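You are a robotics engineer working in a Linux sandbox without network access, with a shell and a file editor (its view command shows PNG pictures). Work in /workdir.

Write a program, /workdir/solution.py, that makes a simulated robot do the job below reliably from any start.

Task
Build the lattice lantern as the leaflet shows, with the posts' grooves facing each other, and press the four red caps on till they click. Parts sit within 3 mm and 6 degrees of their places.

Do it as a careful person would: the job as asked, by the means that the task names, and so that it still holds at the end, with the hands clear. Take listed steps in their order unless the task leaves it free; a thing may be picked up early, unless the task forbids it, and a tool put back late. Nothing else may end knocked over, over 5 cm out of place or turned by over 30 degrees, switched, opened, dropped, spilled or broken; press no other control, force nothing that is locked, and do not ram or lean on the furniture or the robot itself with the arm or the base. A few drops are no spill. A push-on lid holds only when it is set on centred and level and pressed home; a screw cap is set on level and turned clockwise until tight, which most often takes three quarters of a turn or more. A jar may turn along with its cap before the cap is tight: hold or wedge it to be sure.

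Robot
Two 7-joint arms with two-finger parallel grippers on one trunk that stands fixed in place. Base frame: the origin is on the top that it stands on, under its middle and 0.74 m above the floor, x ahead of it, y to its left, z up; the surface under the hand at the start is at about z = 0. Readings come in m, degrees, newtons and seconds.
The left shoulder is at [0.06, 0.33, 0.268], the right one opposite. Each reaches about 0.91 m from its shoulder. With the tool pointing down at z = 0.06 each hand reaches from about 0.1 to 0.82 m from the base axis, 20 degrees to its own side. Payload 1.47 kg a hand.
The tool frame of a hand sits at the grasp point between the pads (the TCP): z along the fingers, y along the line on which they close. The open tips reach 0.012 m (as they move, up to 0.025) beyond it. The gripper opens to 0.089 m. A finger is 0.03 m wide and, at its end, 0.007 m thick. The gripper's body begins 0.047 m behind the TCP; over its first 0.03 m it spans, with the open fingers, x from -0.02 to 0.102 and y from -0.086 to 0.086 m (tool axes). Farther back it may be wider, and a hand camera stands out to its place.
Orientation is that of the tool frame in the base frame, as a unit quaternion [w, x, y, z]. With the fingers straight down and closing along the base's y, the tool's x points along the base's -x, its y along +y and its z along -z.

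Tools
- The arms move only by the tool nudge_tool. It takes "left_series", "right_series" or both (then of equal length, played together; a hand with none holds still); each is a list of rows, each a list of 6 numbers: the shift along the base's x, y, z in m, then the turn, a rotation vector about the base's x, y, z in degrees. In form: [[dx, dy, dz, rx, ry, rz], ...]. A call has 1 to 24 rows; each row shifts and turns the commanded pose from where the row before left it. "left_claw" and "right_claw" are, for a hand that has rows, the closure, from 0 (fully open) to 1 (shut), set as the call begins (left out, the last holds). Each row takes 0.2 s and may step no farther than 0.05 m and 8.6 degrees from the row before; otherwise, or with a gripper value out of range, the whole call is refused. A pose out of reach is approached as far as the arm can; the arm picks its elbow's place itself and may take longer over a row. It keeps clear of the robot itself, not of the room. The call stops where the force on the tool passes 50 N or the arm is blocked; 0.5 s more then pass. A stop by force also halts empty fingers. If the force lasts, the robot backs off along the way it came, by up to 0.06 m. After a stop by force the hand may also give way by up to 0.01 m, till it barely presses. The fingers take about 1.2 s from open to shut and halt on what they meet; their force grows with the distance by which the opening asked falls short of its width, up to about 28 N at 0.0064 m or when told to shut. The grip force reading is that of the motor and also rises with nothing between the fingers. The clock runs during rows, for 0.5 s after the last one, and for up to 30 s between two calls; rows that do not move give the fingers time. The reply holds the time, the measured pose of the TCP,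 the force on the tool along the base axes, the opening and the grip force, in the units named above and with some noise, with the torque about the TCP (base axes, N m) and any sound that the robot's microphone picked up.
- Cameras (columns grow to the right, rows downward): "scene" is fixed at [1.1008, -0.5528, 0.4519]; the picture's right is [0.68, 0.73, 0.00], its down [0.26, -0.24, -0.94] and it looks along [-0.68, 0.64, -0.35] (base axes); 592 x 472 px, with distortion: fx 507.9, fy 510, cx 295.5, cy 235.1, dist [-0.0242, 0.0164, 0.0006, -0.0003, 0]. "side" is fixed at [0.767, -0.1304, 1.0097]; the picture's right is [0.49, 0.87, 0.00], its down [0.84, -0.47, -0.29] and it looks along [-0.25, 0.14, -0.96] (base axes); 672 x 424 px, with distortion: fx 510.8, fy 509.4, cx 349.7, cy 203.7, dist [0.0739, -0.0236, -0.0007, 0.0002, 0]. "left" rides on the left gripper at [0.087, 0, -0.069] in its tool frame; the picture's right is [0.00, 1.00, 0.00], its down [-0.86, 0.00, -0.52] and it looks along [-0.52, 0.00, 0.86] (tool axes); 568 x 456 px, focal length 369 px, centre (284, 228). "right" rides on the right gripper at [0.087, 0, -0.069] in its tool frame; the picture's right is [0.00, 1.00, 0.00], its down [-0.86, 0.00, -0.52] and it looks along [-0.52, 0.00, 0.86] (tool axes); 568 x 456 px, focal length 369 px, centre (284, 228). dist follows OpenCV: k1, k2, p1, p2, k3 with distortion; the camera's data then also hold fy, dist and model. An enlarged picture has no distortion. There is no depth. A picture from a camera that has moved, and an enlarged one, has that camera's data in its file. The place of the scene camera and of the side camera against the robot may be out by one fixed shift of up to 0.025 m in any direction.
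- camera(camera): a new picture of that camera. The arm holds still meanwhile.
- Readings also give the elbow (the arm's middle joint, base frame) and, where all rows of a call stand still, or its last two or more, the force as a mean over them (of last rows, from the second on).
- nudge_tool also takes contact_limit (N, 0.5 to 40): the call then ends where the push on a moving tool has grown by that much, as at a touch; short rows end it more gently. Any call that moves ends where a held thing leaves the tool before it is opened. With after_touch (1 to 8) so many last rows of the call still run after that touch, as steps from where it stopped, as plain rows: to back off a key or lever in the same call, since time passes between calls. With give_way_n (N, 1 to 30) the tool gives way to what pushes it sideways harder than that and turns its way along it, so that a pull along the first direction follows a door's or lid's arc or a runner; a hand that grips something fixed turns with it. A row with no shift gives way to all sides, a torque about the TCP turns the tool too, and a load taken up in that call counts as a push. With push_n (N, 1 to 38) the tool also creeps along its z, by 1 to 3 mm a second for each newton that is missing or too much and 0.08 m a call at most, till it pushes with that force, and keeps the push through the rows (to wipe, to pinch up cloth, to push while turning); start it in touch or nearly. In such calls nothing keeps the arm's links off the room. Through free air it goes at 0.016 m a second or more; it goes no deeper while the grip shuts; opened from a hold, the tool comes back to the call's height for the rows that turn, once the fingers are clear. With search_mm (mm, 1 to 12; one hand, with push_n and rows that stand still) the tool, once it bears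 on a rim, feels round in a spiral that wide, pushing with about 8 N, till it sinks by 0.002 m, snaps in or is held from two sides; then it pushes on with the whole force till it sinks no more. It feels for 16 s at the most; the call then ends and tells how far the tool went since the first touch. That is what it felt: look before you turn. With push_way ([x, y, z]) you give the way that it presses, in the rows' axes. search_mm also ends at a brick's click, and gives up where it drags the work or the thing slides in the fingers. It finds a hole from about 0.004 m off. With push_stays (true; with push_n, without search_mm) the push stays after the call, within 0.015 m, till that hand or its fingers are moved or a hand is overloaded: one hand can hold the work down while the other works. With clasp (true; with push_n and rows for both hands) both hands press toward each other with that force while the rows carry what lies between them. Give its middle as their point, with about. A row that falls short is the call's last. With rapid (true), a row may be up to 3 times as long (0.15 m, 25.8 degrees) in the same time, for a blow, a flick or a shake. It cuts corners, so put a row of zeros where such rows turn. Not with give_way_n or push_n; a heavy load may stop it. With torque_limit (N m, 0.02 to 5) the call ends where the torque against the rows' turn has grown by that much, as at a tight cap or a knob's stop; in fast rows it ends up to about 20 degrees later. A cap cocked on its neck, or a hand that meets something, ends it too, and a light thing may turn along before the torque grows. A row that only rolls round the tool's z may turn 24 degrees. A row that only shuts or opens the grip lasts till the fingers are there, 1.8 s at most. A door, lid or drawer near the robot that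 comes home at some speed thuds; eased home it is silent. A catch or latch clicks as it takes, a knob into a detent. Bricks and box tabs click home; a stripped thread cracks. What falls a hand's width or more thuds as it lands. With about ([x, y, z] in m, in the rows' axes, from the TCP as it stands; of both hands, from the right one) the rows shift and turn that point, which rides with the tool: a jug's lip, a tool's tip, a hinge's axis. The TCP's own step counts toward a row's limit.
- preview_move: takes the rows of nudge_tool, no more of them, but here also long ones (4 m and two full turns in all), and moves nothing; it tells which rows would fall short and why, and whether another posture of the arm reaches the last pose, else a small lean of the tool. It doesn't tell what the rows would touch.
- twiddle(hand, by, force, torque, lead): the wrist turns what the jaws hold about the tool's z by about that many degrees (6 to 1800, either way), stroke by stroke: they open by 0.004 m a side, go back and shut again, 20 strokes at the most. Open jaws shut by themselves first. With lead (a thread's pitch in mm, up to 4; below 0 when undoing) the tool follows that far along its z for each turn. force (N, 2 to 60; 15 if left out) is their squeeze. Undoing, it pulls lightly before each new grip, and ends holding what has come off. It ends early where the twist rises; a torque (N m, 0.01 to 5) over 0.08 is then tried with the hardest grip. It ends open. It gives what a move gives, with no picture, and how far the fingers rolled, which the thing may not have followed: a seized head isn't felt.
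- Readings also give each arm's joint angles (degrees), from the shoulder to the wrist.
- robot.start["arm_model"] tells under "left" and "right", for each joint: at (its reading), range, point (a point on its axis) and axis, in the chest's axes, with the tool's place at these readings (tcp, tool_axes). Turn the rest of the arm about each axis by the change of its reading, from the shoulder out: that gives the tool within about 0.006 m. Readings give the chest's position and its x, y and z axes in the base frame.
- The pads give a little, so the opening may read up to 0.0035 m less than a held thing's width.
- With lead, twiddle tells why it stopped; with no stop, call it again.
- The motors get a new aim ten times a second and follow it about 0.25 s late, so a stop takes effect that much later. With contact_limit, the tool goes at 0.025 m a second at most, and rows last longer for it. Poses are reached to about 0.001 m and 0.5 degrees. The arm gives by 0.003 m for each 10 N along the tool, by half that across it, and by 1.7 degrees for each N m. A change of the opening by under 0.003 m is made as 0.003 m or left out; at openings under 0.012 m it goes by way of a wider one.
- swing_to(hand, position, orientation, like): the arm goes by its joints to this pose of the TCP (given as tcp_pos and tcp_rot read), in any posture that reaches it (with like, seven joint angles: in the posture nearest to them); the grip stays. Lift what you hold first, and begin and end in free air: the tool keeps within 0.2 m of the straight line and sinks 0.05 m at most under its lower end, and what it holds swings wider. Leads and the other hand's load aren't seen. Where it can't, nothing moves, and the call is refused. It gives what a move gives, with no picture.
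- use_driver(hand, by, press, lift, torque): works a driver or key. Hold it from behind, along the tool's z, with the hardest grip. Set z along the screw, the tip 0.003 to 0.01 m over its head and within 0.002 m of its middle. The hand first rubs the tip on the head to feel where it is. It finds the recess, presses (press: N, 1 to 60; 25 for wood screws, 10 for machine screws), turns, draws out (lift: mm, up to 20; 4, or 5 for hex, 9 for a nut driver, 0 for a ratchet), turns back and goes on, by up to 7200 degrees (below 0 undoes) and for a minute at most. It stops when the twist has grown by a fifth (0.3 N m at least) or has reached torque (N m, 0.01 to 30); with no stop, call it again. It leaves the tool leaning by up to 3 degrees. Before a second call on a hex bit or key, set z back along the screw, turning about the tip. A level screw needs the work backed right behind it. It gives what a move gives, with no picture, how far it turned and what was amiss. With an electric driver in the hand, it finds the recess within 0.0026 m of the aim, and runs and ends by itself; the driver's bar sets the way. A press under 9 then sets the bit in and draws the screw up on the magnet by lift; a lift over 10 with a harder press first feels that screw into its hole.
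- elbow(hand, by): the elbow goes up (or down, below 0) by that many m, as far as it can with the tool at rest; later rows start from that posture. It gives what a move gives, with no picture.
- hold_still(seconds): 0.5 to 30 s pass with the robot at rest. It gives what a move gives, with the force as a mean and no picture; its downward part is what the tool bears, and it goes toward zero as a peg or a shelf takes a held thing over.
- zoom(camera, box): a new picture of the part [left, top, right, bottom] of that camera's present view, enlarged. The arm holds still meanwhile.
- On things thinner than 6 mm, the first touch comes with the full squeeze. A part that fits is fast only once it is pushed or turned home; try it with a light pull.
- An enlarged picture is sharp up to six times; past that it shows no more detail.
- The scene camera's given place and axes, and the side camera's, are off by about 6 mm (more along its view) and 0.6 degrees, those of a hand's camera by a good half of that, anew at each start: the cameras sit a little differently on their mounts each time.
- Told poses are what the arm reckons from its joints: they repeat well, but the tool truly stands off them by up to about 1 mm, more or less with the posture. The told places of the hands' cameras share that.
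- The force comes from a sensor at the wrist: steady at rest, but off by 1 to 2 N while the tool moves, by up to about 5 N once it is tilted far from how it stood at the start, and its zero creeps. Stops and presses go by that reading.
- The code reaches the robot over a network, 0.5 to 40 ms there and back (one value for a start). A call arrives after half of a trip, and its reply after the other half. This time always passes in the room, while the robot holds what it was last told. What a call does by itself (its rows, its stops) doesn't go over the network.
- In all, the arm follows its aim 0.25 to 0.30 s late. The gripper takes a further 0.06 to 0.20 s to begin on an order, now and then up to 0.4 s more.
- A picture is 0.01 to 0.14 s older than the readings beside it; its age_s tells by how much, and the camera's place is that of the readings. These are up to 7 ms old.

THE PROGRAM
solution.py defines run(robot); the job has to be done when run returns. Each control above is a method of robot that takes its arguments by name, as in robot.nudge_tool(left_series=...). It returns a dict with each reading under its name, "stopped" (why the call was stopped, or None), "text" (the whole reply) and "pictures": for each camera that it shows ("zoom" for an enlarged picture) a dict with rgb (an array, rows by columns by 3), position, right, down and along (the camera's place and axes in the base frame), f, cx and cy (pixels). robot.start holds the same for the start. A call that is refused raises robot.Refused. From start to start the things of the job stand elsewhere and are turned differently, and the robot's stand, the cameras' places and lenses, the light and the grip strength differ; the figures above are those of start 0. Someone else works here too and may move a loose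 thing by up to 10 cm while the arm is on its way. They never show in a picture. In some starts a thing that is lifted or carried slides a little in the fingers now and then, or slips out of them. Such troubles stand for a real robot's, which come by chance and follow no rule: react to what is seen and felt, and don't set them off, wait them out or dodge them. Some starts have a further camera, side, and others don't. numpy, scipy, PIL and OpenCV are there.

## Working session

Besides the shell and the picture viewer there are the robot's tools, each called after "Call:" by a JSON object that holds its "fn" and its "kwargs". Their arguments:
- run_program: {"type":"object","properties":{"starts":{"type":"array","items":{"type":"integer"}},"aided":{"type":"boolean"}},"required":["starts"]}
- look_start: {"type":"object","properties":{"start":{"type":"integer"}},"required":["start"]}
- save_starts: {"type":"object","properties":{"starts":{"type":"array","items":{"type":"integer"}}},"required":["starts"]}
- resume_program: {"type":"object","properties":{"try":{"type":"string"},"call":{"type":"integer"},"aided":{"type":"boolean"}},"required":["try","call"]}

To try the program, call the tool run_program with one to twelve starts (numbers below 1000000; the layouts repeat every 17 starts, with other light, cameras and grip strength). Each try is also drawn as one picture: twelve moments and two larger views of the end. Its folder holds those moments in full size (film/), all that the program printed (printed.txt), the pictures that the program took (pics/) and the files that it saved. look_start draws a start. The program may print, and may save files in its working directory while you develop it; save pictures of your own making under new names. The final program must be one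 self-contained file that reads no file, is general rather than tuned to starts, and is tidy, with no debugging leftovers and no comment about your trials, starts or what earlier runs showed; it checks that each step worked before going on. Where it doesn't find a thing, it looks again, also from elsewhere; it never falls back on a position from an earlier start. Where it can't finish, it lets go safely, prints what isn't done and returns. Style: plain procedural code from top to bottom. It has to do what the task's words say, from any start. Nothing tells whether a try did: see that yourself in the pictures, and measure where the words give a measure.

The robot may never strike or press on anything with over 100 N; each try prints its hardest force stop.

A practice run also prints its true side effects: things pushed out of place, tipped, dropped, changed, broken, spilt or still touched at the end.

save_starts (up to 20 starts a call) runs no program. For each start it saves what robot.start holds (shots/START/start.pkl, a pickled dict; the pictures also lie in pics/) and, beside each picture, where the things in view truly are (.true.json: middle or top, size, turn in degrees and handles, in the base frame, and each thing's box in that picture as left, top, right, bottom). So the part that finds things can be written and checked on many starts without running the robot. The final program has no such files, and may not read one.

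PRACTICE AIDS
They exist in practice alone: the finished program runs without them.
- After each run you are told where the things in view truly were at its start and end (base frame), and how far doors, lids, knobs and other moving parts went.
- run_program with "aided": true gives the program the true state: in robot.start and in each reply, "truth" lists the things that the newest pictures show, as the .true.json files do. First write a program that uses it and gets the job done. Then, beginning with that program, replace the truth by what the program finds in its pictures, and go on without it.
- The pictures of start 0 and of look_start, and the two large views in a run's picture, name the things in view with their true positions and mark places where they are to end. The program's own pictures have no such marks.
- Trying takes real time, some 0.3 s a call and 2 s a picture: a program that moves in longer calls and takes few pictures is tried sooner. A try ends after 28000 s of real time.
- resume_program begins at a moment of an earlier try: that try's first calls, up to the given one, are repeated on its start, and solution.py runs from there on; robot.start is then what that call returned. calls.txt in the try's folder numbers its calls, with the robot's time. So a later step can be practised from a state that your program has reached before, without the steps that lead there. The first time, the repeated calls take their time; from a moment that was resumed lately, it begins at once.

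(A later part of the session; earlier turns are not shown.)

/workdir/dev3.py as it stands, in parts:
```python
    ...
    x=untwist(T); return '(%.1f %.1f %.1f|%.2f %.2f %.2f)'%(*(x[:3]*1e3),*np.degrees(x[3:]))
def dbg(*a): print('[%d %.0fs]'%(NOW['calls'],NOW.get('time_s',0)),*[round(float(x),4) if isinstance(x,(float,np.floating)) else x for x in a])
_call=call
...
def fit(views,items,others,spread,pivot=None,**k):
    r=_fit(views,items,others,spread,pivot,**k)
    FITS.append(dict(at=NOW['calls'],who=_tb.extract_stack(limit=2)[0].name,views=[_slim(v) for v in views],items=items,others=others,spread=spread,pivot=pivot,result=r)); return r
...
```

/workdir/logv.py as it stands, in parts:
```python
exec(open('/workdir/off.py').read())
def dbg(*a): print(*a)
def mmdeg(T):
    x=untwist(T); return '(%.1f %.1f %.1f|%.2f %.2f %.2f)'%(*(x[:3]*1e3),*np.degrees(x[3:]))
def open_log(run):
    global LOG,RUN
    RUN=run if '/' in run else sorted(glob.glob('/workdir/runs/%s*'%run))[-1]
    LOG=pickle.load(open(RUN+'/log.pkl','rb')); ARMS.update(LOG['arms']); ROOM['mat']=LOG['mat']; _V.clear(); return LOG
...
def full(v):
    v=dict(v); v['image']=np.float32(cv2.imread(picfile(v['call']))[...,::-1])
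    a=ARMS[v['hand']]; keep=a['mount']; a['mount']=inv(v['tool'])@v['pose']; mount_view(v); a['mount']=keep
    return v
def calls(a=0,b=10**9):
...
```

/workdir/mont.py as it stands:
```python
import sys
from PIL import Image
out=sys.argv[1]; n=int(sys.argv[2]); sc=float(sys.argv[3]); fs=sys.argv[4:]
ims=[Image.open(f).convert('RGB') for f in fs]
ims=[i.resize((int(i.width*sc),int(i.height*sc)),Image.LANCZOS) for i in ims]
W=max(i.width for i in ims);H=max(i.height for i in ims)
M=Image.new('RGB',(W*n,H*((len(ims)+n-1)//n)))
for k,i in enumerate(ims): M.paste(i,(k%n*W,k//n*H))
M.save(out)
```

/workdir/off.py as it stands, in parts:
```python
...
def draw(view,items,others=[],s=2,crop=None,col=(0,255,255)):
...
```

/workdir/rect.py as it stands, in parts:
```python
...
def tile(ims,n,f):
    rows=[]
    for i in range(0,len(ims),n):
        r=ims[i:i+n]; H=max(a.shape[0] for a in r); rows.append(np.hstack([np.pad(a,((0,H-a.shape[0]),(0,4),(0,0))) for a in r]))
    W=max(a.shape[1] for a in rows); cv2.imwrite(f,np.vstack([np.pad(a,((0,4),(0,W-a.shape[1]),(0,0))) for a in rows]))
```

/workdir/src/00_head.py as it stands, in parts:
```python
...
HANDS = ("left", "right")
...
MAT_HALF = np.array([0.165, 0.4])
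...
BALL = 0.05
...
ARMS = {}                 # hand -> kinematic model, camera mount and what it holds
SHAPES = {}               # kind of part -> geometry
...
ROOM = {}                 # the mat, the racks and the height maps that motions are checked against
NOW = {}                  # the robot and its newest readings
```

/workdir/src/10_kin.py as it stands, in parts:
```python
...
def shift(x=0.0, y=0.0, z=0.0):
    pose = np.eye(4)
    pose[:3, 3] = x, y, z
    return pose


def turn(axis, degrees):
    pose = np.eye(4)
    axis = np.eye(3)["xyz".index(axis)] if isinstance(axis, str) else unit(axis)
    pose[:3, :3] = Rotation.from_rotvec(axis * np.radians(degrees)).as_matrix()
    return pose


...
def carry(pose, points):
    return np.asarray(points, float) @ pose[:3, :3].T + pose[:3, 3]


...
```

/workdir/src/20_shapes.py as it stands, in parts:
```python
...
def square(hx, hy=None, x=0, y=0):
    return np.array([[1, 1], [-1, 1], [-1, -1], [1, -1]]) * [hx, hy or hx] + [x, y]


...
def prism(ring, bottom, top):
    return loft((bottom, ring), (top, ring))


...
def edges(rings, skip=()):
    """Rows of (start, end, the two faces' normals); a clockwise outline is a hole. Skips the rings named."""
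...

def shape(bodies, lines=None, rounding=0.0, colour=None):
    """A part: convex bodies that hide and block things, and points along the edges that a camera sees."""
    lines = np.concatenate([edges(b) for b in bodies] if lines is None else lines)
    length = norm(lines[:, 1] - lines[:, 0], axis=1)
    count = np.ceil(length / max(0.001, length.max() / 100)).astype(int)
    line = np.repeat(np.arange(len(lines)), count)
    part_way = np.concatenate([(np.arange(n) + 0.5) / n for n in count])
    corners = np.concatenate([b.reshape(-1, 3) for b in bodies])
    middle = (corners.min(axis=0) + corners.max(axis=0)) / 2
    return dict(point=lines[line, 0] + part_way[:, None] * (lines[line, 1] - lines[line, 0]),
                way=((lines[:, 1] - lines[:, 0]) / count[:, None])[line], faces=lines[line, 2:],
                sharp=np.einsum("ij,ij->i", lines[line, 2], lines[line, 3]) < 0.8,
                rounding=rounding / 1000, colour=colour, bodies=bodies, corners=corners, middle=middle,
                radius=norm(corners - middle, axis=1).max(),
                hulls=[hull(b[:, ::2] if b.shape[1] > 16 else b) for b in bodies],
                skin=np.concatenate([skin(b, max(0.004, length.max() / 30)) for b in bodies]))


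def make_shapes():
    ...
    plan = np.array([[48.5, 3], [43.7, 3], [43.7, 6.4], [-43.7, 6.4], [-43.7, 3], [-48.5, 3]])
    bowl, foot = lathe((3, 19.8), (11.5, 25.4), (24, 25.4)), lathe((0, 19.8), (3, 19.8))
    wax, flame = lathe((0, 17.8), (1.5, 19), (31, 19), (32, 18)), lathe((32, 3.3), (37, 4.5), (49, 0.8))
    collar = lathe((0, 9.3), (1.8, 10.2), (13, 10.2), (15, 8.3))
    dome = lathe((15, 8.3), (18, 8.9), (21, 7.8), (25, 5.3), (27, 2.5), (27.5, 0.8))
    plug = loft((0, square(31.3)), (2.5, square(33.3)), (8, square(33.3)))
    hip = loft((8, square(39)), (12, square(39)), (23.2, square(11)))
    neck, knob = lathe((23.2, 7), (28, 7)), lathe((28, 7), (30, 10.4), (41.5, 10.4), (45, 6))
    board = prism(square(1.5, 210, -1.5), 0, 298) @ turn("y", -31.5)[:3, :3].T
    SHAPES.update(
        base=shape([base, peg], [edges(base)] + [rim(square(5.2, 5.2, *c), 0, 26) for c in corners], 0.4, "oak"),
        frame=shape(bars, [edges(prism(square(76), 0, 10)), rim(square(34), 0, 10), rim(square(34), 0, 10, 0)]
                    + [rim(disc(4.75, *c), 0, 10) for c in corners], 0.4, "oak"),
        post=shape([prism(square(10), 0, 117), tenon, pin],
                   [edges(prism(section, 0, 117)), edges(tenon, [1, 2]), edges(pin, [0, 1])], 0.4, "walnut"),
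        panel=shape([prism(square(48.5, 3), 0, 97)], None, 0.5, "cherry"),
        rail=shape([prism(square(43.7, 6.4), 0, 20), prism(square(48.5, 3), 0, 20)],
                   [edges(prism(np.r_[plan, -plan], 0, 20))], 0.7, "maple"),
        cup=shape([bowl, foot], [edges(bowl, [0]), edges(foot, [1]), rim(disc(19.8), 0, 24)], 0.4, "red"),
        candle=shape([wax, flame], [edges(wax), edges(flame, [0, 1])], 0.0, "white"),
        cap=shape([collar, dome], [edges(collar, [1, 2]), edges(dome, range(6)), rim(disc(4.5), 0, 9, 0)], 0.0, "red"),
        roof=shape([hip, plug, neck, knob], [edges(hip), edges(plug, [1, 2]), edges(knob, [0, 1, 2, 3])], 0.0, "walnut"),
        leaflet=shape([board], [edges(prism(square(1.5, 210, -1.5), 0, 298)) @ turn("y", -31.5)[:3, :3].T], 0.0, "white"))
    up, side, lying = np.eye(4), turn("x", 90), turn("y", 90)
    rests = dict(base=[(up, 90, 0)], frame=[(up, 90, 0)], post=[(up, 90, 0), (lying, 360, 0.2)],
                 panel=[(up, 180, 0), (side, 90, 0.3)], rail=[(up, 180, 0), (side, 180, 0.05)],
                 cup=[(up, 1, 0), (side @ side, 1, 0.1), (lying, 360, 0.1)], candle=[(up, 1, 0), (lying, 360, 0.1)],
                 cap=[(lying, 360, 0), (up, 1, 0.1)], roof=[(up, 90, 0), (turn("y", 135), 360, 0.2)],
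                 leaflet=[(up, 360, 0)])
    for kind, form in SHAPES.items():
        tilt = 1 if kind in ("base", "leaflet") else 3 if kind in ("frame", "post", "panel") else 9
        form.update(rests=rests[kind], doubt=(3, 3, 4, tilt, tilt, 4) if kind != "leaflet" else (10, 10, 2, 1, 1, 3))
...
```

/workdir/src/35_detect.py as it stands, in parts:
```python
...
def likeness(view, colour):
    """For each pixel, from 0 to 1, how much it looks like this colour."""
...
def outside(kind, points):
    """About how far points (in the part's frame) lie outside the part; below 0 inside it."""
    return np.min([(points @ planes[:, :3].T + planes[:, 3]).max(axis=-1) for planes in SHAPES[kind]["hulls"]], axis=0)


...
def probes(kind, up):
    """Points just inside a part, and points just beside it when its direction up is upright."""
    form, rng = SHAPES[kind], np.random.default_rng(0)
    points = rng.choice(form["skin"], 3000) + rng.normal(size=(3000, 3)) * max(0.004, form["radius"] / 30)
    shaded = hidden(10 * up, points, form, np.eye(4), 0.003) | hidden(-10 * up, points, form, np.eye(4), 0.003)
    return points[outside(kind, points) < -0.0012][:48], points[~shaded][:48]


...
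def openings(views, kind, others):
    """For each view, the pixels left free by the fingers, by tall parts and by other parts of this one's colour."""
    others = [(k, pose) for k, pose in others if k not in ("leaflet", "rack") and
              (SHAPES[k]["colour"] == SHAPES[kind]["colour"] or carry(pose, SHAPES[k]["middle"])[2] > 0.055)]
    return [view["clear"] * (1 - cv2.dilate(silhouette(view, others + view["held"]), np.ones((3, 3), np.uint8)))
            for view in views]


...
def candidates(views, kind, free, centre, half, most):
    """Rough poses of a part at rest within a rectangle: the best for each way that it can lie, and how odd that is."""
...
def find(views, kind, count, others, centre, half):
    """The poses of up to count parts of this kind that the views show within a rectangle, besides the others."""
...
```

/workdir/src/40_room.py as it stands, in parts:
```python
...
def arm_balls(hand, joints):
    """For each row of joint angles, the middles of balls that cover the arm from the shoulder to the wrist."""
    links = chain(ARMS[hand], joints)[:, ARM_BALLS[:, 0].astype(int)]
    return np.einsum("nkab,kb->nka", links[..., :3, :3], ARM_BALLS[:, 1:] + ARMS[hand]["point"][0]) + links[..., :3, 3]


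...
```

```bash
cd /workdir && python - <<'E'
def sub(f,a,b):
    s=open(f).read(); assert a in s,(f,a); open(f,'w').write(s.replace(a,b,1))
sub('dev3.py',"def dbg(*a): print('[%d %.0fs]'%(NOW['calls'],NOW.get('time_s',0)),*[round(float(x),4) if isinstance(x,(float,np.floating)) else x for x in a])",
"def dbg(*a):\n    with open('dbg.txt','a') as f: print('[%d %.0fs]'%(NOW['calls'],NOW.get('time_s',0)),*[round(float(x),4) if isinstance(x,(float,np.floating)) else x for x in a],file=f)")
E
cat > /tmp/t21.py <<'E'
exec(open('/workdir/logv.py').read())
ims=[]
for r in ('011_start7','011_start13'):
    open_log(r); V=[full(v) for v in LOG['survey']]; print(len(V),[v['hand'][0] for v in V])
    ims+=[cv2.resize(v['image'][...,::-1].astype(np.uint8),None,fx=.75,fy=.75) for v in V]
tile(ims,4,'v/a.png')
E
python /tmp/t21.py
```

```text
8 ['l', 'l', 'l', 'l', 'r', 'r', 'r', 'r']
8 ['l', 'l', 'l', 'l', 'r', 'r', 'r', 'r']
```

View /workdir/v/a.png

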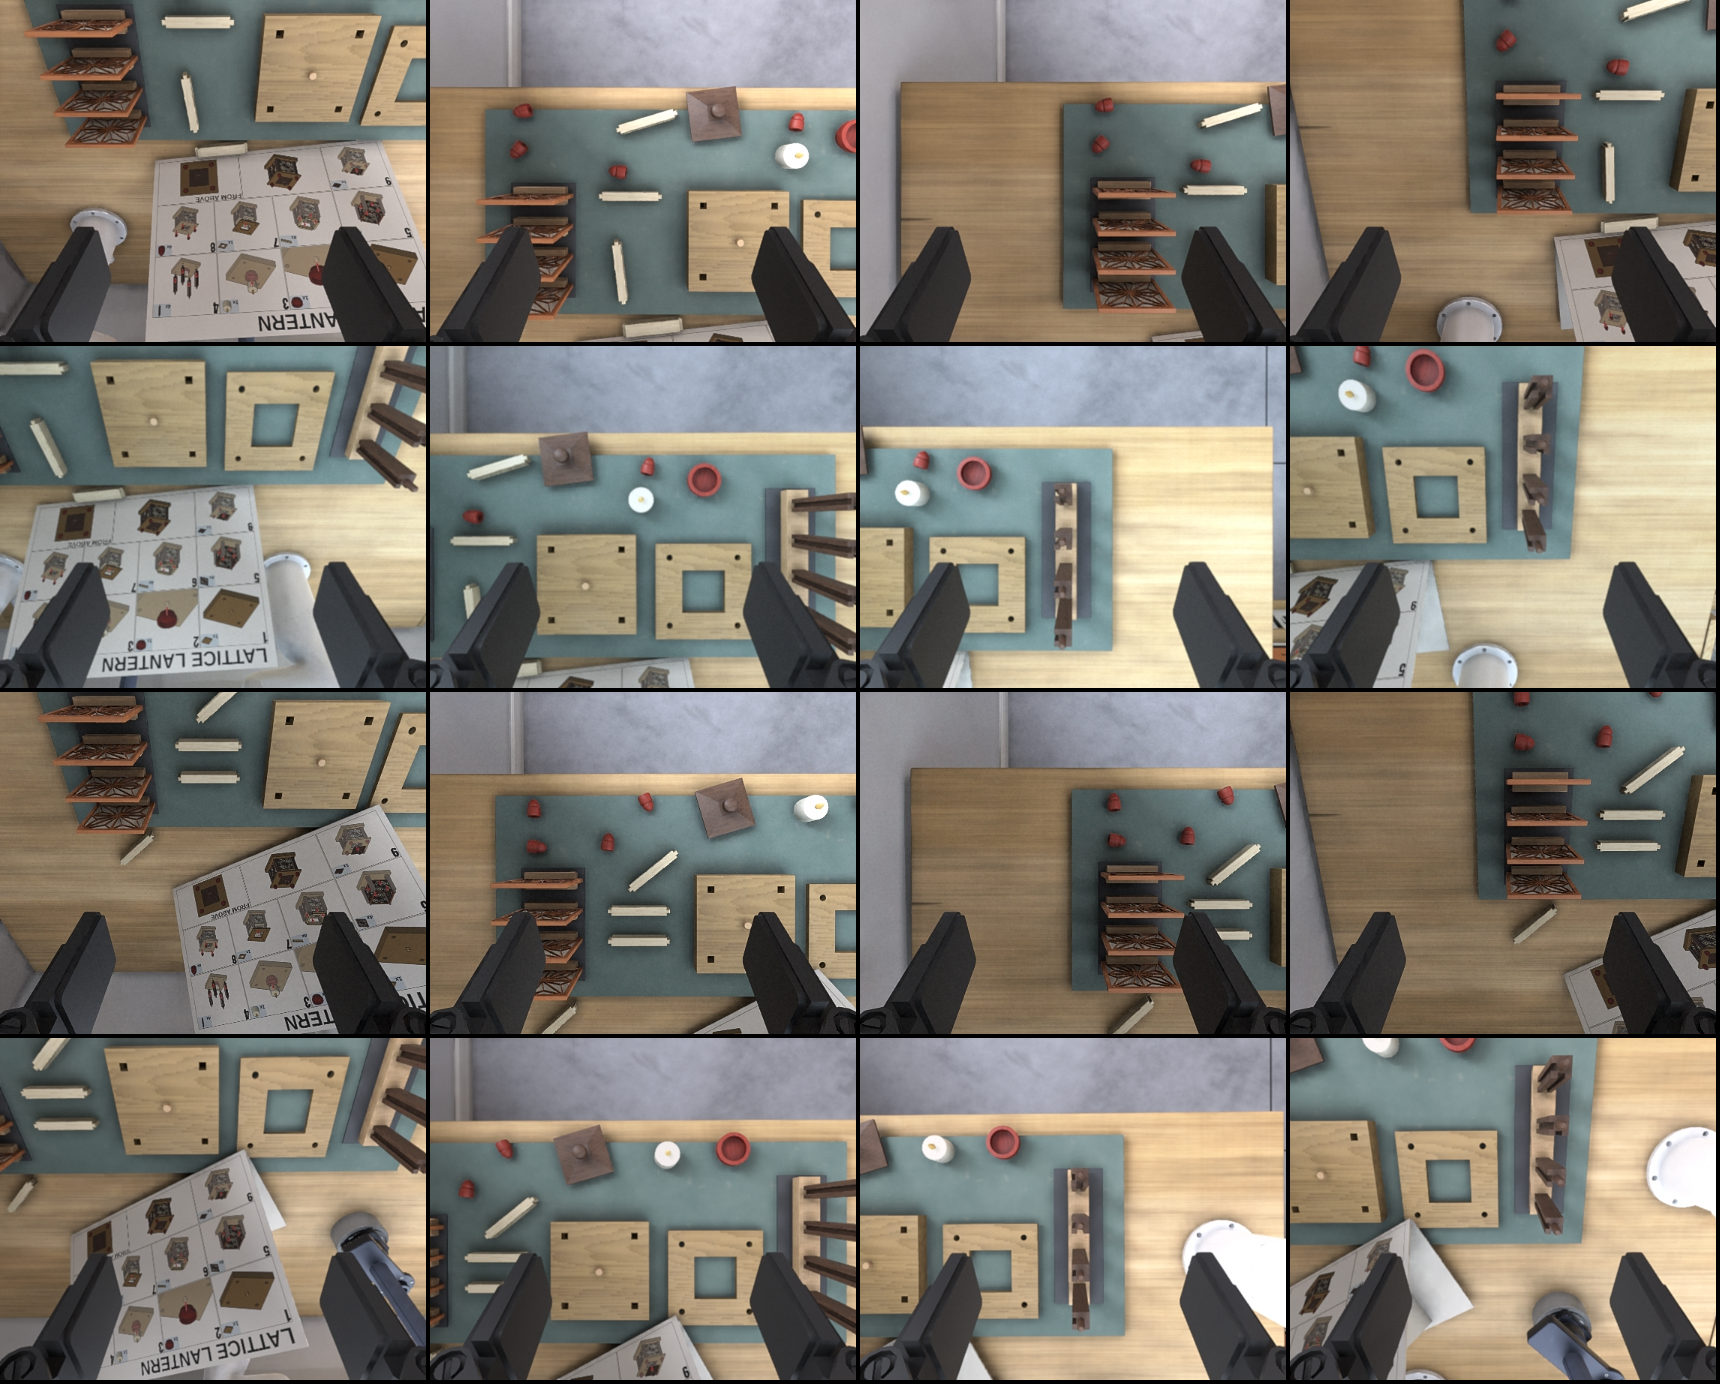

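```bash
cd /workdir && cat > /tmp/t22.py <<'E'
exec(open('/workdir/logv.py').read())
ims=[]
for r in ('011_start7','011_start13','011_start0','011_start12'):
    open_log(r); V=[full(v) for v in LOG['survey']]
    others=[(p['kind'],p['pose']) for p in LOG['parts'] if p['kind'] in('base','frame','post','panel')]
    free=openings(V,'leaflet',others)
    C=candidates(V,'leaflet',free,ROOM['mat']@shift(-0.25),(0.1,0.15),4)
    print(r,[mmdeg(c[0]) for c in C])
    for v in (V[0],V[4]):
        ims.append(cv2.resize(draw(v,[('leaflet',c[0]) for c in C[:1]],s=1),None,fx=.7,fy=.7)); ims.append(cv2.resize(np.uint8(255*likeness(v,'white')*v['clear'])[...,None].repeat(3,2),None,fx=.7,fy=.7))
tile(ims,4,'v/a.png')
E
python /tmp/t22.py
```

```text
011_start7 ['(77.1 -274.1 1.6|0.00 0.00 -68.00)', '(-83.0 -314.6 1.6|-0.00 -0.00 -136.00)', '(-124.3 -222.6 1.6|-0.00 -0.00 -164.00)', '(42.2 -205.6 1.6|-0.00 -0.00 -116.00)']
011_start13 ['(-13.9 347.1 1.6|0.00 0.00 175.00)', '(-10.3 190.7 1.6|-0.00 -0.00 -145.00)', '(231.3 434.1 1.6|-0.00 -0.00 -157.00)', '(190.2 267.7 1.6|-0.00 -0.00 -101.00)']
011_start0 ['(148.5 57.7 1.6|-0.00 -0.00 -119.75)', '(65.9 24.8 1.6|0.00 0.00 -87.75)', '(-112.0 -17.4 1.6|-0.00 -0.00 -155.75)', '(17.5 -177.6 1.6|-0.00 -0.00 -107.75)']
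011_start12 ['(117.1 97.3 1.6|0.00 0.00 -88.00)', '(118.8 165.8 1.6|0.00 0.00 -76.00)', '(98.7 -123.0 1.6|-0.00 -0.00 -96.00)', '(51.1 210.0 1.6|-0.00 -0.00 -104.00)']
```

View /workdir/v/a.png

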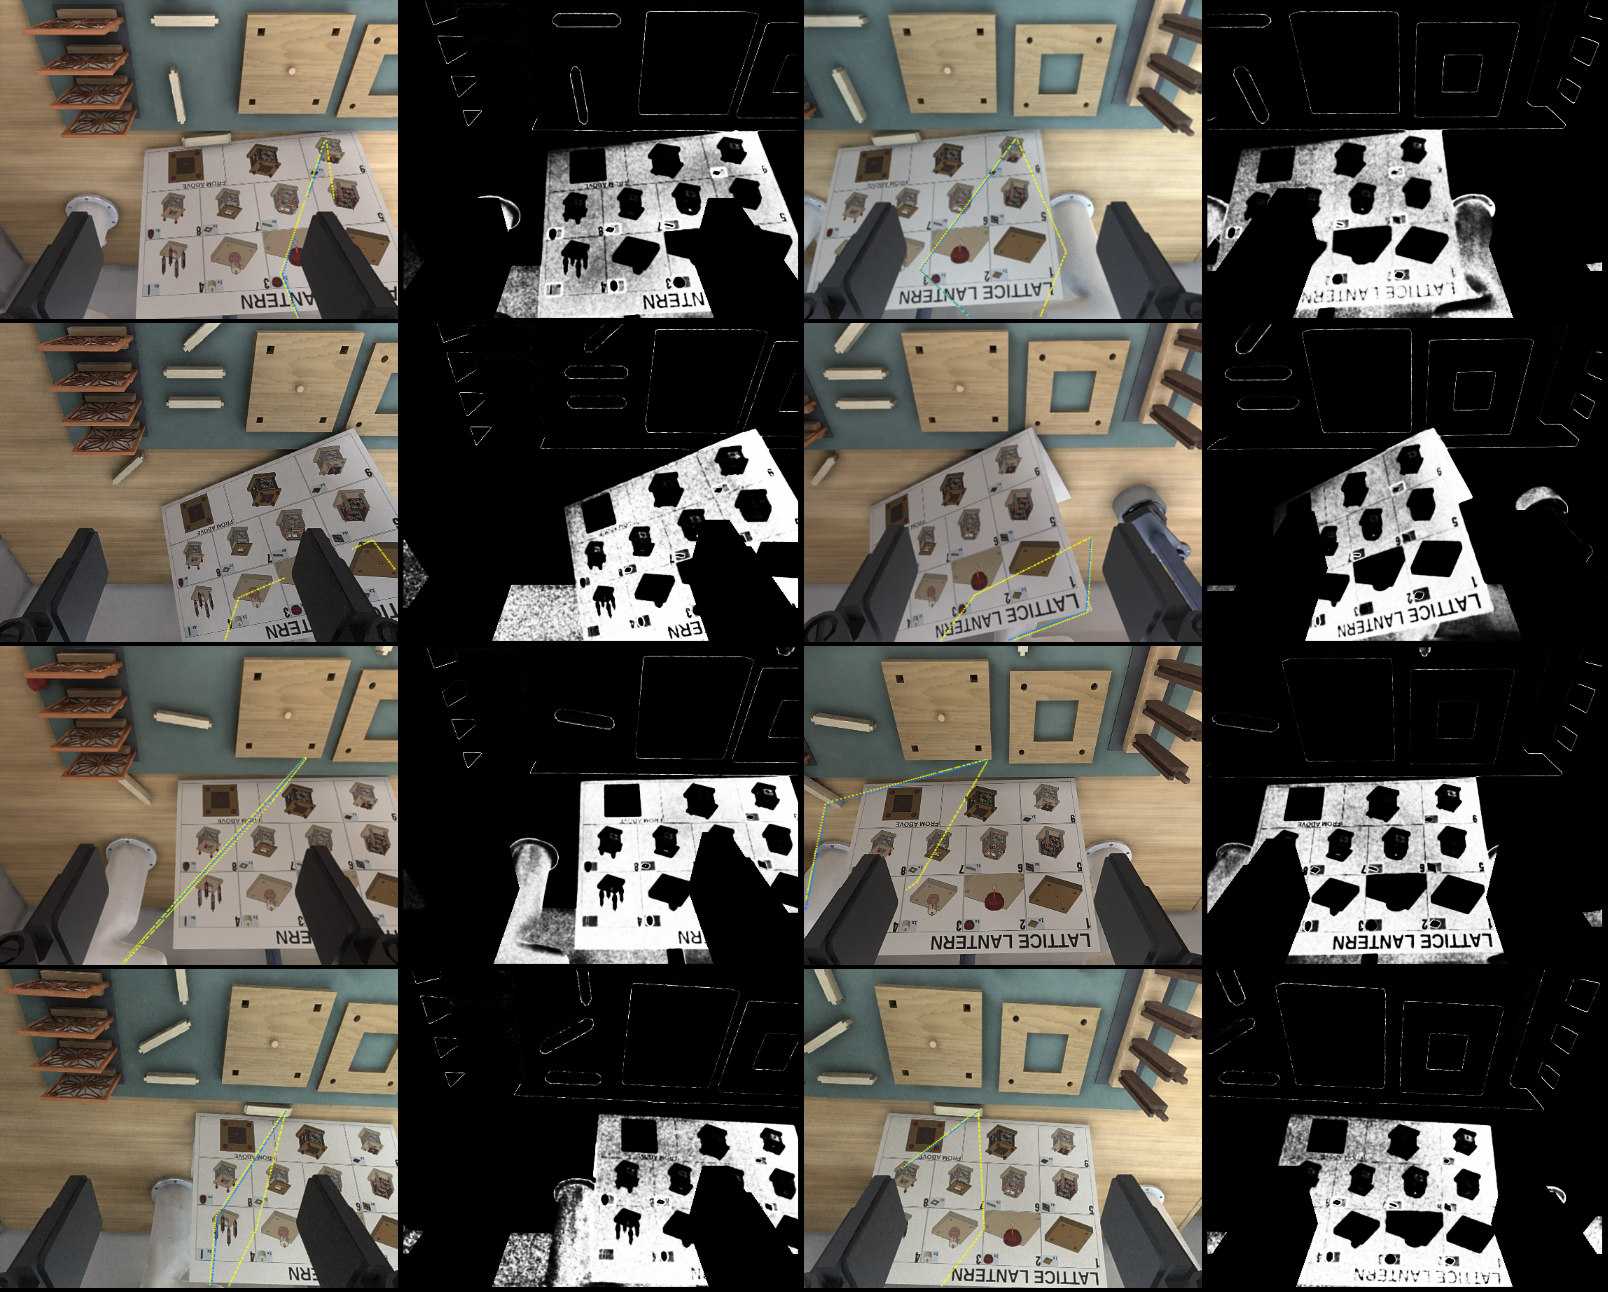

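```bash
cd /workdir && python - <<'E'
def sub(f,a,b):
    s=open(f).read(); assert a in s,(f,a); open(f,'w').write(s.replace(a,b,1))
sub('src/20_shapes.py','''def shape(bodies,''','''def border(half, bottom, top):
    """Points round an upright rectangle that faces x."""
    corners = np.array([[0, half, bottom], [0, half, top], [0, -half, top], [0, -half, bottom]]) / 1000
    return np.linspace(corners, np.roll(corners, 1, axis=0), 12, endpoint=False).reshape(-1, 3)


def shape(bodies,''')
sub('src/20_shapes.py','''    board = prism(square(1.5, 210, -1.5), 0, 298) @ turn("y", -31.5)[:3, :3].T
''','''    board, lean = prism(square(1.5, 210, -1.5), 0, 298), turn("y", -31.5)
''')
sub('src/20_shapes.py','''leaflet=shape([board], [edges(prism(square(1.5, 210, -1.5), 0, 298)) @ turn("y", -31.5)[:3, :3].T], 0.0, "white"))
''','''leaflet=shape([carry(lean, board)], [carry(lean, edges(board))], 0.0, "white"))
    SHAPES["leaflet"].update(inner=carry(lean, border(202, 8, 290)), beside=carry(lean, border(222, -12, 310)))
    SHAPES["panel"].update(inner=carry(turn("z", 90), border(45.5, 3, 94)))
''')
sub('src/35_detect.py','''    return points[outside(kind, points) < -0.0012][:48], points[~shaded][:48]''','''    return form.get("inner", points[outside(kind, points) < -0.0012][:48]), form.get("beside", points[~shaded][:48])''')
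E
cat > /tmp/t22.py <<'E'
exec(open('/workdir/logv.py').read())
ims=[]
for r in sorted(glob.glob('runs/011_*')):
    open_log(r); V=[full(v) for v in LOG['survey']]
    others=[(p['kind'],p['pose']) for p in LOG['parts'] if p['kind'] in('base','frame','post')]
    t=time.time(); P=find(V,'leaflet',1,others,ROOM['mat']@shift(-0.25),(0.1,0.15)); 
    Q=find(V,'panel',4,others,ROOM['mat'],MAT_HALF+.12)
    print(r,[mmdeg(c) for c in P+Q],time.time()-t)
    ims.append(cv2.resize(draw(V[0],[('leaflet',c) for c in P]+[('panel',c) for c in Q],s=1),None,fx=.8,fy=.8))
    pts=carry(P[0],SHAPES['leaflet']['skin'])
    for h in HANDS:
        J=np.array([c[3][h+'_joint angles'] for c in LOG['calls'] if h+'_joint angles' in c[3]])*ARMS[h]['sign']
        B=arm_balls(h,J); d=KDTree(pts).query(B)[0]-BALL; i,k=np.unravel_index(d.argmin(),d.shape); print('   ',h,'nearest %.3f'%d.min(),'ball',k,J[i].round(),i)
tile(ims,4,'v/a.png')
E
python /tmp/t22.py | grep -v found
```

```text
runs/011_start0 ['(285.6 -7.5 2.0|-0.86 -1.16 2.08)', '(491.5 325.6 15.4|0.61 -0.30 89.92)', '(442.7 326.6 15.6|1.39 -0.44 89.85)', '(393.2 325.8 17.3|1.90 1.03 89.93)', '(347.6 325.0 14.9|0.02 -0.04 90.10)'] 1.8097138404846191
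    left nearest 0.063 ball 0 [-24.  -3.   1.  93.  -2.  95. -22.] 4
    right nearest 0.113 ball 0 [ 34. -14.   3. 121. -23.  50.  48.] 15
runs/011_start10 ['(261.0 11.9 8.0|0.07 0.47 -1.89)', '(491.9 325.6 16.1|0.70 -0.29 89.87)', '(442.4 325.0 16.9|1.00 0.96 90.20)', '(393.1 328.0 18.1|3.19 0.28 89.42)', '(349.9 324.8 14.5|-1.30 -0.91 90.09)'] 1.695305585861206
    left nearest 0.042 ball 0 [-22.  -1.   1.  90.  -2.  95. -22.] 4
    right nearest 0.111 ball 3 [-45. -36.  -0. 117.  -0.  99.   0.] 33
runs/011_start12 ['(307.3 77.3 -0.5|-0.58 0.49 -1.00)', '(542.4 478.0 12.8|0.26 0.41 89.89)', '(492.5 479.8 14.2|2.61 -0.42 89.98)', '(444.1 477.0 17.0|2.00 1.06 90.39)', '(402.3 476.6 12.4|-1.84 -2.75 89.59)'] 1.7597589492797852
    left nearest 0.022 ball 0 [  26.  -25.  -13.  115.   -5.   89. -166.] 0
    right nearest 0.167 ball 3 [38. 24.  0. 87.  0. 69. -0.] 23
runs/011_start13 ['(370.0 242.1 -0.6|-2.00 2.57 -15.90)', '(717.7 232.7 2.2|0.44 -0.36 44.86)', '(684.4 268.0 2.3|0.05 -0.12 45.11)', '(650.7 302.4 15.6|1.03 0.09 44.76)', '(615.3 338.9 9.4|2.79 0.44 45.04)'] 1.6648507118225098
    left nearest 0.092 ball 1 [ -9.  38.  28.  55. -44.  75.  62.] 8
    right nearest 0.200 ball 13 [ 46.  -3.   1. 122.   0.  60.   0.] 24
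runs/011_start15 ['(301.5 59.8 -0.1|-0.05 0.06 3.88)', '(542.4 475.1 15.6|-0.06 -0.29 89.79)', '(492.7 476.7 16.2|1.59 -0.15 89.86)', '(443.5 475.8 18.0|1.94 1.30 89.86)', '(393.6 474.5 16.9|1.98 3.00 90.33)'] 1.773151159286499
    left nearest 0.028 ball 0 [ -3. -21.  -0. 129.   3.  41.  -5.] 6
    right nearest 0.147 ball 3 [39. 24.  0. 87.  0. 69. -0.] 23
runs/011_start4 ['(261.6 30.4 -1.0|-0.41 1.72 0.21)', '(489.9 320.8 14.1|0.15 -0.40 89.62)', '(440.2 323.5 15.0|2.01 -0.84 89.55)', '(391.1 323.2 17.2|2.72 0.06 89.41)', '(340.9 318.9 16.4|1.31 3.50 90.74)'] 1.824056625366211
    left nearest 0.035 ball 0 [-24.  -5.   0.  95.  -2.  95. -23.] 4
    right nearest 0.130 ball 3 [-44. -36.  -0. 117.  -0.  99.   0.] 33
runs/011_start7 ['(272.4 -33.5 0.1|0.25 -0.10 6.45)', '(491.4 225.3 16.6|0.54 0.11 89.95)', '(442.5 226.2 16.9|1.39 0.16 89.87)', '(393.3 226.9 18.9|2.80 0.64 89.54)', '(347.1 225.1 15.3|0.41 0.26 89.95)'] 2.1780147552490234
    left nearest 0.074 ball 0 [ -4. -34.  -0. 138.   3.  44.  -6.] 8
    right nearest 0.047 ball 0 [  66.  -21.  -35.  108.  -12.   89. -147.] 1
runs/011_start8 ['(257.6 16.7 -0.7|-0.44 1.31 0.26)', '(491.9 325.3 13.6|0.22 -0.48 89.84)', '(442.0 327.4 13.7|1.62 -0.27 89.59)', '(392.7 328.1 16.2|3.01 -0.16 89.36)', '(347.6 325.4 14.8|-0.03 -0.31 89.93)'] 2.3274857997894287
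    left nearest 0.037 ball 0 [-24.  -6.   0.  95.  -2.  95. -23.] 4
    right nearest 0.100 ball 0 [  79.  -42.  -51.  109.  -31.   99. -149.] 1
```

View /workdir/v/a.png

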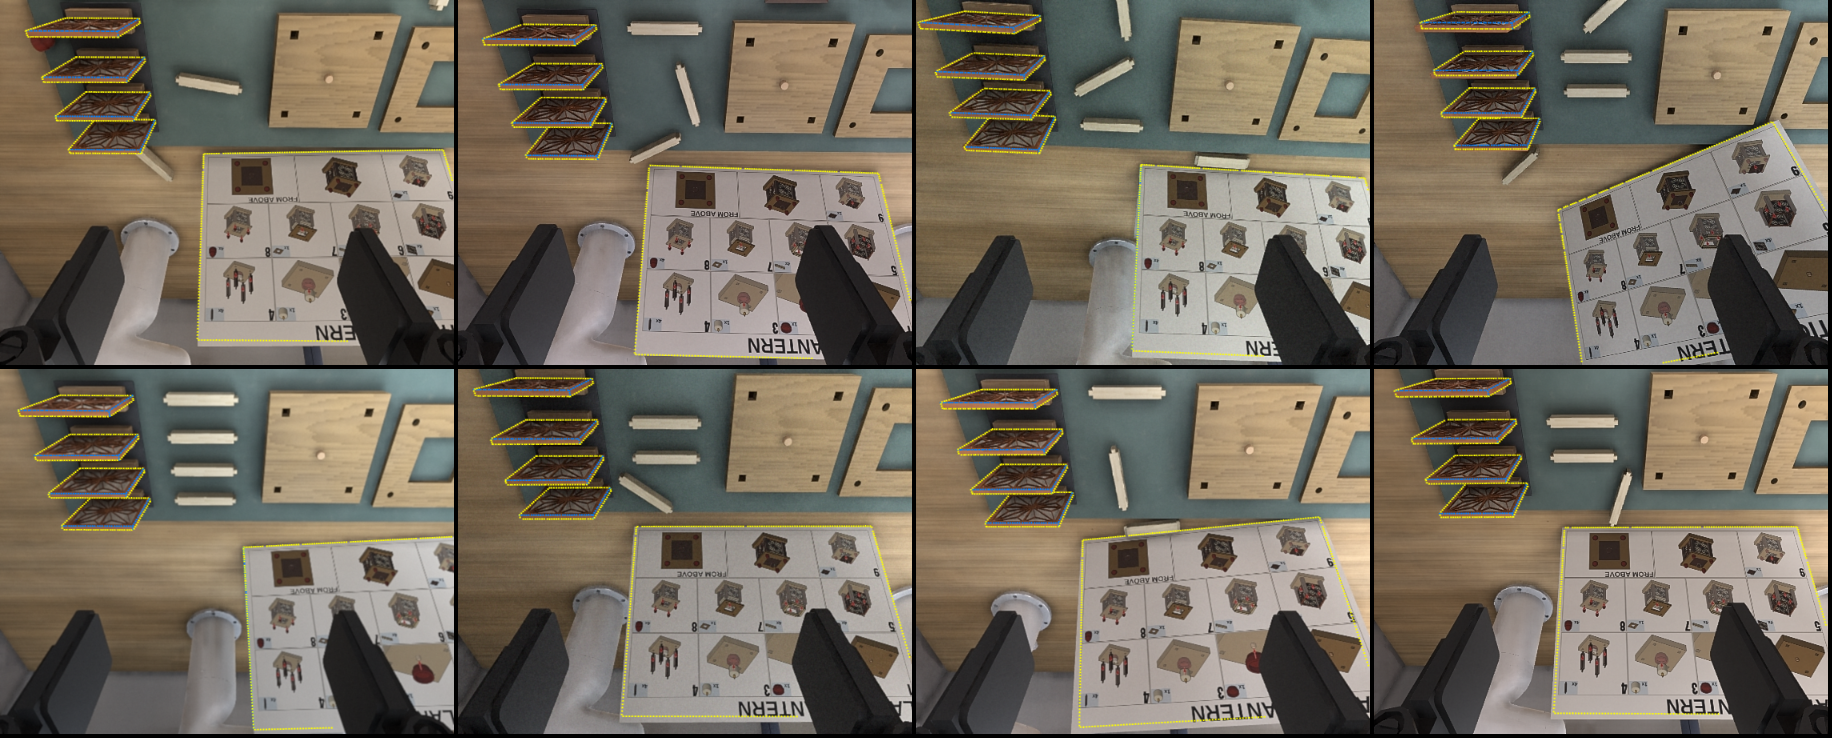

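```bash
cd /workdir && ls runs/011_start7/film; python mont.py v/a.png 4 0.9 runs/011_start7/film/00* runs/011_start7/film/01* runs/011_start7/film/11* runs/011_start7/pics/000_side.png; cat > /tmp/t23.py <<'E'
exec(open('/workdir/logv.py').read())
open_log('011_start7'); calls(0,7); calls(64,66)
for n,_,_,r in LOG['calls'][:5]+LOG['calls'][-2:-1]: print(n,r['left_joint angles'],r['right_joint angles'])
print(LOG['calls'][0][3]['text'])
E
python /tmp/t23.py
```

```text
00_0s.png
01_7s.png
02_13s.png
03_26s.png
04_32s.png
05_43s.png
06_48s.png
07_56s.png
08_64s.png
09_75s.png
10_81s.png
11_83s.png
1 nudge l 1 rows sum [0.0, 0.0, 14.1, 0.0, 0.0, 0.0] -> [369.6, 129.8, 380.0] F[0.1, 0.4, 0.3] M[-0.06, 0.02, 0.0] w88.8 
2 nudge r 6 rows sum [0.0, 0.0, 115.9, 0.0, 0.0, 0.0] -> [422.4, -188.5, 380.2] F[-0.2, 0.2, -0.1] M[-0.03, -0.02, -0.01] w88.8 
3 swing l like [33, -33, -30, 110, -16, 99, 10] -> [375.4, 407.1, 419.3] F[-0.2, 0.0, 0.0] M[0.0, -0.03, 0.01] w88.8 q[34, -33, -30, 110, -16, 99, 10] 
4 swing r like [-45, -36, 0, 117, 0, 99, 0] -> [252.3, -522.4, 419.1] F[0.0, 0.1, -0.3] M[-0.01, 0.01, -0.01] w88.8 q[-45, -36, 0, 117, 0, 99, 0] 
5 swing l like [32, 6, 0, 82, 3, 96, 33] -> [459.4, 64.4, 391.5] F[-0.2, -0.2, 0.1] M[0.03, -0.02, -0.01] w88.8 q[37, 6, -5, 82, 3, 96, 32] 
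6 nudge l 1 rows sum [0.0, 0.0, 0.0, 0.0, 0.0, 0.0] -> [459.4, 62.9, 390.8] F[-0.3, -0.1, 0.4] M[0.0, -0.05, 0.0] w88.8 
7 camer l  
64 swing l like [56, 7, 0, 107, 0, 66, -118] -> [347.4, -90.5, 234.7] F[0.0, 0.4, 0.3] M[-0.05, 0.0, 0.01] w88.8 q[52, 7, 4, 107, 0, 66, -118] 
65 nudge l 1 rows sum [0.0, 0.0, 0.0, 0.0, 0.0, 0.0] -> [347.8, -90.4, 235.0] F[0.1, 0.4, 0.3] M[-0.05, 0.02, 0.01] w88.8 
66 camer l  
1 [44.0, -20.7, -8.7, 112.3, -3.0, 88.0, -144.1] [66.0, -22.2, -39.1, 127.7, -14.6, 70.5, -145.9]
2 [44.0, -20.6, -8.7, 112.3, -3.1, 88.0, -144.1] [66.1, -21.2, -35.3, 108.5, -12.1, 89.1, -147.1]
3 [33.5, -33.3, -30.2, 110.1, -16.2, 99.0, 10.2] [66.1, -21.2, -35.4, 108.5, -12.1, 89.1, -147.1]
4 [33.5, -33.3, -30.2, 110.1, -16.2, 99.0, 10.1] [-44.6, -36.3, -0.2, 117.2, -0.2, 98.9, 0.3]
5 [36.6, 5.8, -4.8, 82.3, 3.2, 96.1, 32.0] [-44.5, -36.2, -0.2, 117.2, -0.2, 98.9, 0.3]
65 [52.0, 7.3, 3.8, 107.0, -0.4, 65.7, -117.5] [-44.6, -35.8, -0.2, 116.9, -0.2, 99.1, 0.2]
time_s: 1.2
left_tcp_pos: [0.3696, 0.1298, 0.38]
left_tcp_rot: [0.001, 0.001, 1.0, -0.001]
left_contact_force: [0.1, 0.4, 0.3]
left_moment: [-0.06, 0.02, 0.0]
left_width: 0.0888
left_grip_force: 0.0
left_joint angles: [44.0, -20.7, -8.7, 112.3, -3.0, 88.0, -144.1]
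left_elbow: [0.0261, 0.374, 0.5609]
right_tcp_pos: [0.4225, -0.1888, 0.2641]
right_tcp_rot: [0.0, 0.001, 1.0, 0.0]
right_contact_force: [0.0, 0.0, 0.0]
right_moment: [0.01, 0.0, 0.0]
right_width: 0.0888
right_grip_force: 0.0
right_joint angles: [66.0, -22.2, -39.1, 127.7, -14.6, 70.5, -145.9]
right_elbow: [0.061, -0.4098, 0.5547]
left joints allow a turn about the tool's z of: [30.0, -360.0]
chest position: [-0.0, -0.0001, 0.2681]
chest axes: [[1.0, 0.0, 0.0], [0.0, 1.0, 0.0], [0.0, 0.0, 1.0]]
```

View /workdir/v/a.png

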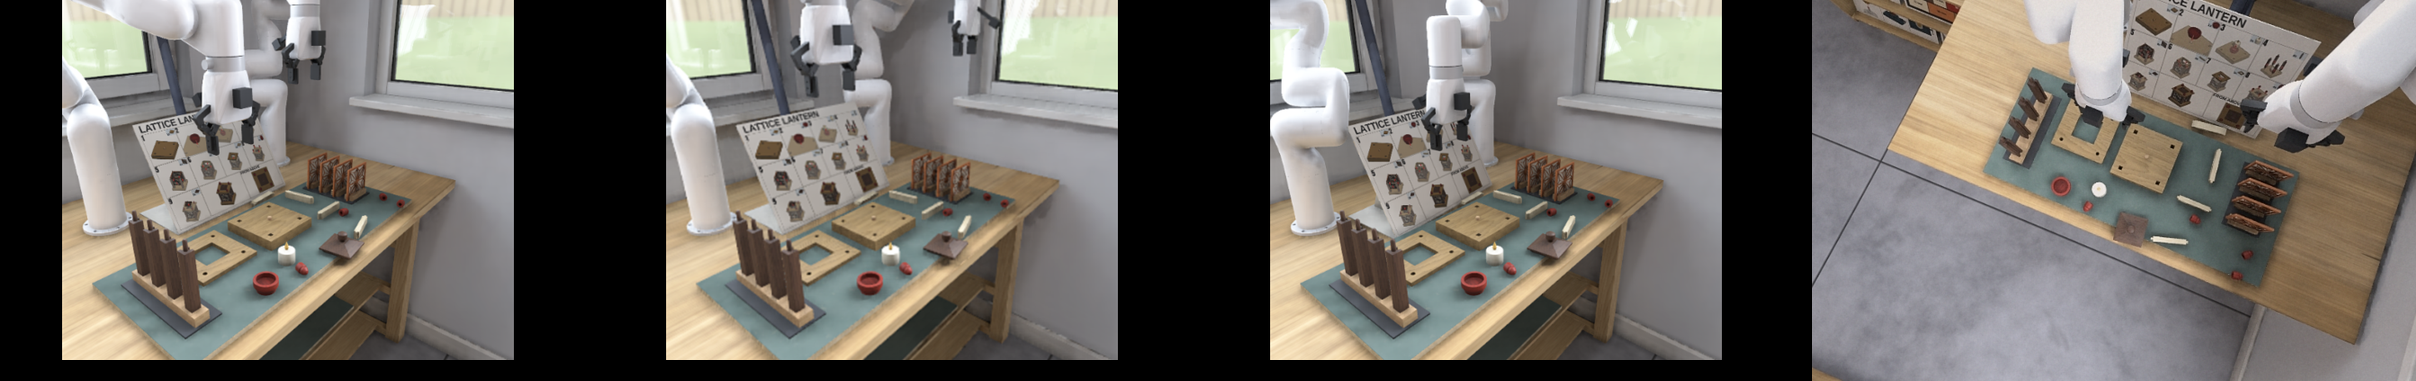

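```bash
cd /workdir && cat > /tmp/t24.py <<'E'
exec(open('/workdir/logv.py').read())
P0={'0':(285.6,-7.5,2.08),'10':(261,11.9,-1.89),'4':(261.6,30.4,.2),'8':(257.6,16.7,.26),'15':(301.5,59.8,3.88)}
for r,p in P0.items():
    open_log('runs/011_start'+r); V=[full(v) for v in LOG['survey']]; V=[V[0],V[4],V[3],V[7]]
    for H,W in ((298,210),(306,210),(312,210),(306,215)):
        board,lean=prism(square(1.5,W,-1.5),0,H),turn('y',-31.5); SHAPES['leaflet']=shape([carry(lean,board)],[carry(lean,edges(board))],0.,'white')
        pose=shift(p[0]/1e3,p[1]/1e3)@turn('z',p[2]); m,s,_=fit(V,[('leaflet',pose)],[],(3,3,1,.5,1.5,1),pose)
        print(r,H,W,round(s,2),mmdeg(m@pose),carry(m@pose@lean,[0,0,H/1e3])*1e3)
E
python /tmp/t24.py
```

```text
0 298 210 0.72 (284.2 -6.7 -0.5|-0.68 -1.51 2.08) [121.94  -9.48 249.42]
0 306 210 0.84 (284.1 -6.3 -0.8|-0.24 -0.64 1.84) [121.34 -10.41 258.31]
0 312 210 0.77 (286.1 -7.4 2.7|0.20 3.05 1.52) [137.57 -12.48 277.02]
0 306 215 0.8 (284.2 -11.5 -0.9|-0.21 -0.49 1.80) [122.15 -15.59 258.63]
10 298 210 0.84 (259.3 11.6 5.0|0.01 1.62 -1.95) [110.89  16.75 263.35]
10 306 210 0.77 (256.0 13.3 -1.0|0.26 -0.51 -2.23) [ 93.89  18.35 258.49]
10 312 210 0.97 (259.1 11.5 3.8|0.01 1.75 -2.02) [104.42  17.05 274.65]
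10 306 215 0.73 (256.1 8.7 -0.5|0.29 -1.04 -2.24) [ 91.57  13.69 257.49]
4 298 210 0.81 (264.3 32.9 3.7|0.15 2.34 -0.11) [119.11  32.49 263.92]
4 306 210 0.78 (260.9 30.6 -2.3|0.09 1.22 -0.03) [106.59  30.27 261.9 ]
4 312 210 0.91 (264.1 32.8 3.3|0.11 2.45 -0.09) [112.6   32.54 276.03]
4 306 215 0.76 (261.3 34.9 -1.6|0.00 0.29 0.06) [102.72  34.72 260.14]
8 298 210 0.75 (257.4 16.6 -0.6|-0.40 1.30 0.24) [107.47  17.8  256.94]
8 306 210 0.81 (256.9 16.1 -1.4|-0.09 0.28 0.09) [ 98.34  16.29 260.29]
8 312 210 0.88 (259.4 19.5 2.8|-0.07 3.04 -0.04) [110.71  19.93 277.07]
8 306 215 0.74 (258.1 18.0 0.7|-0.01 -1.66 -0.12) [ 90.71  18.41 256.87]
15 298 210 0.75 (301.5 59.6 0.0|-0.12 -0.25 3.93) [145.07  49.44 253.41]
15 306 210 0.86 (301.4 59.8 -0.1|0.01 -1.08 3.87) [137.06  48.76 257.73]
15 312 210 0.99 (302.4 60.1 1.3|-0.12 3.56 3.81) [156.53  50.38 276.94]
15 306 215 0.79 (301.7 55.4 -0.2|0.27 -0.90 3.68) [138.12  43.8  258.13]
```

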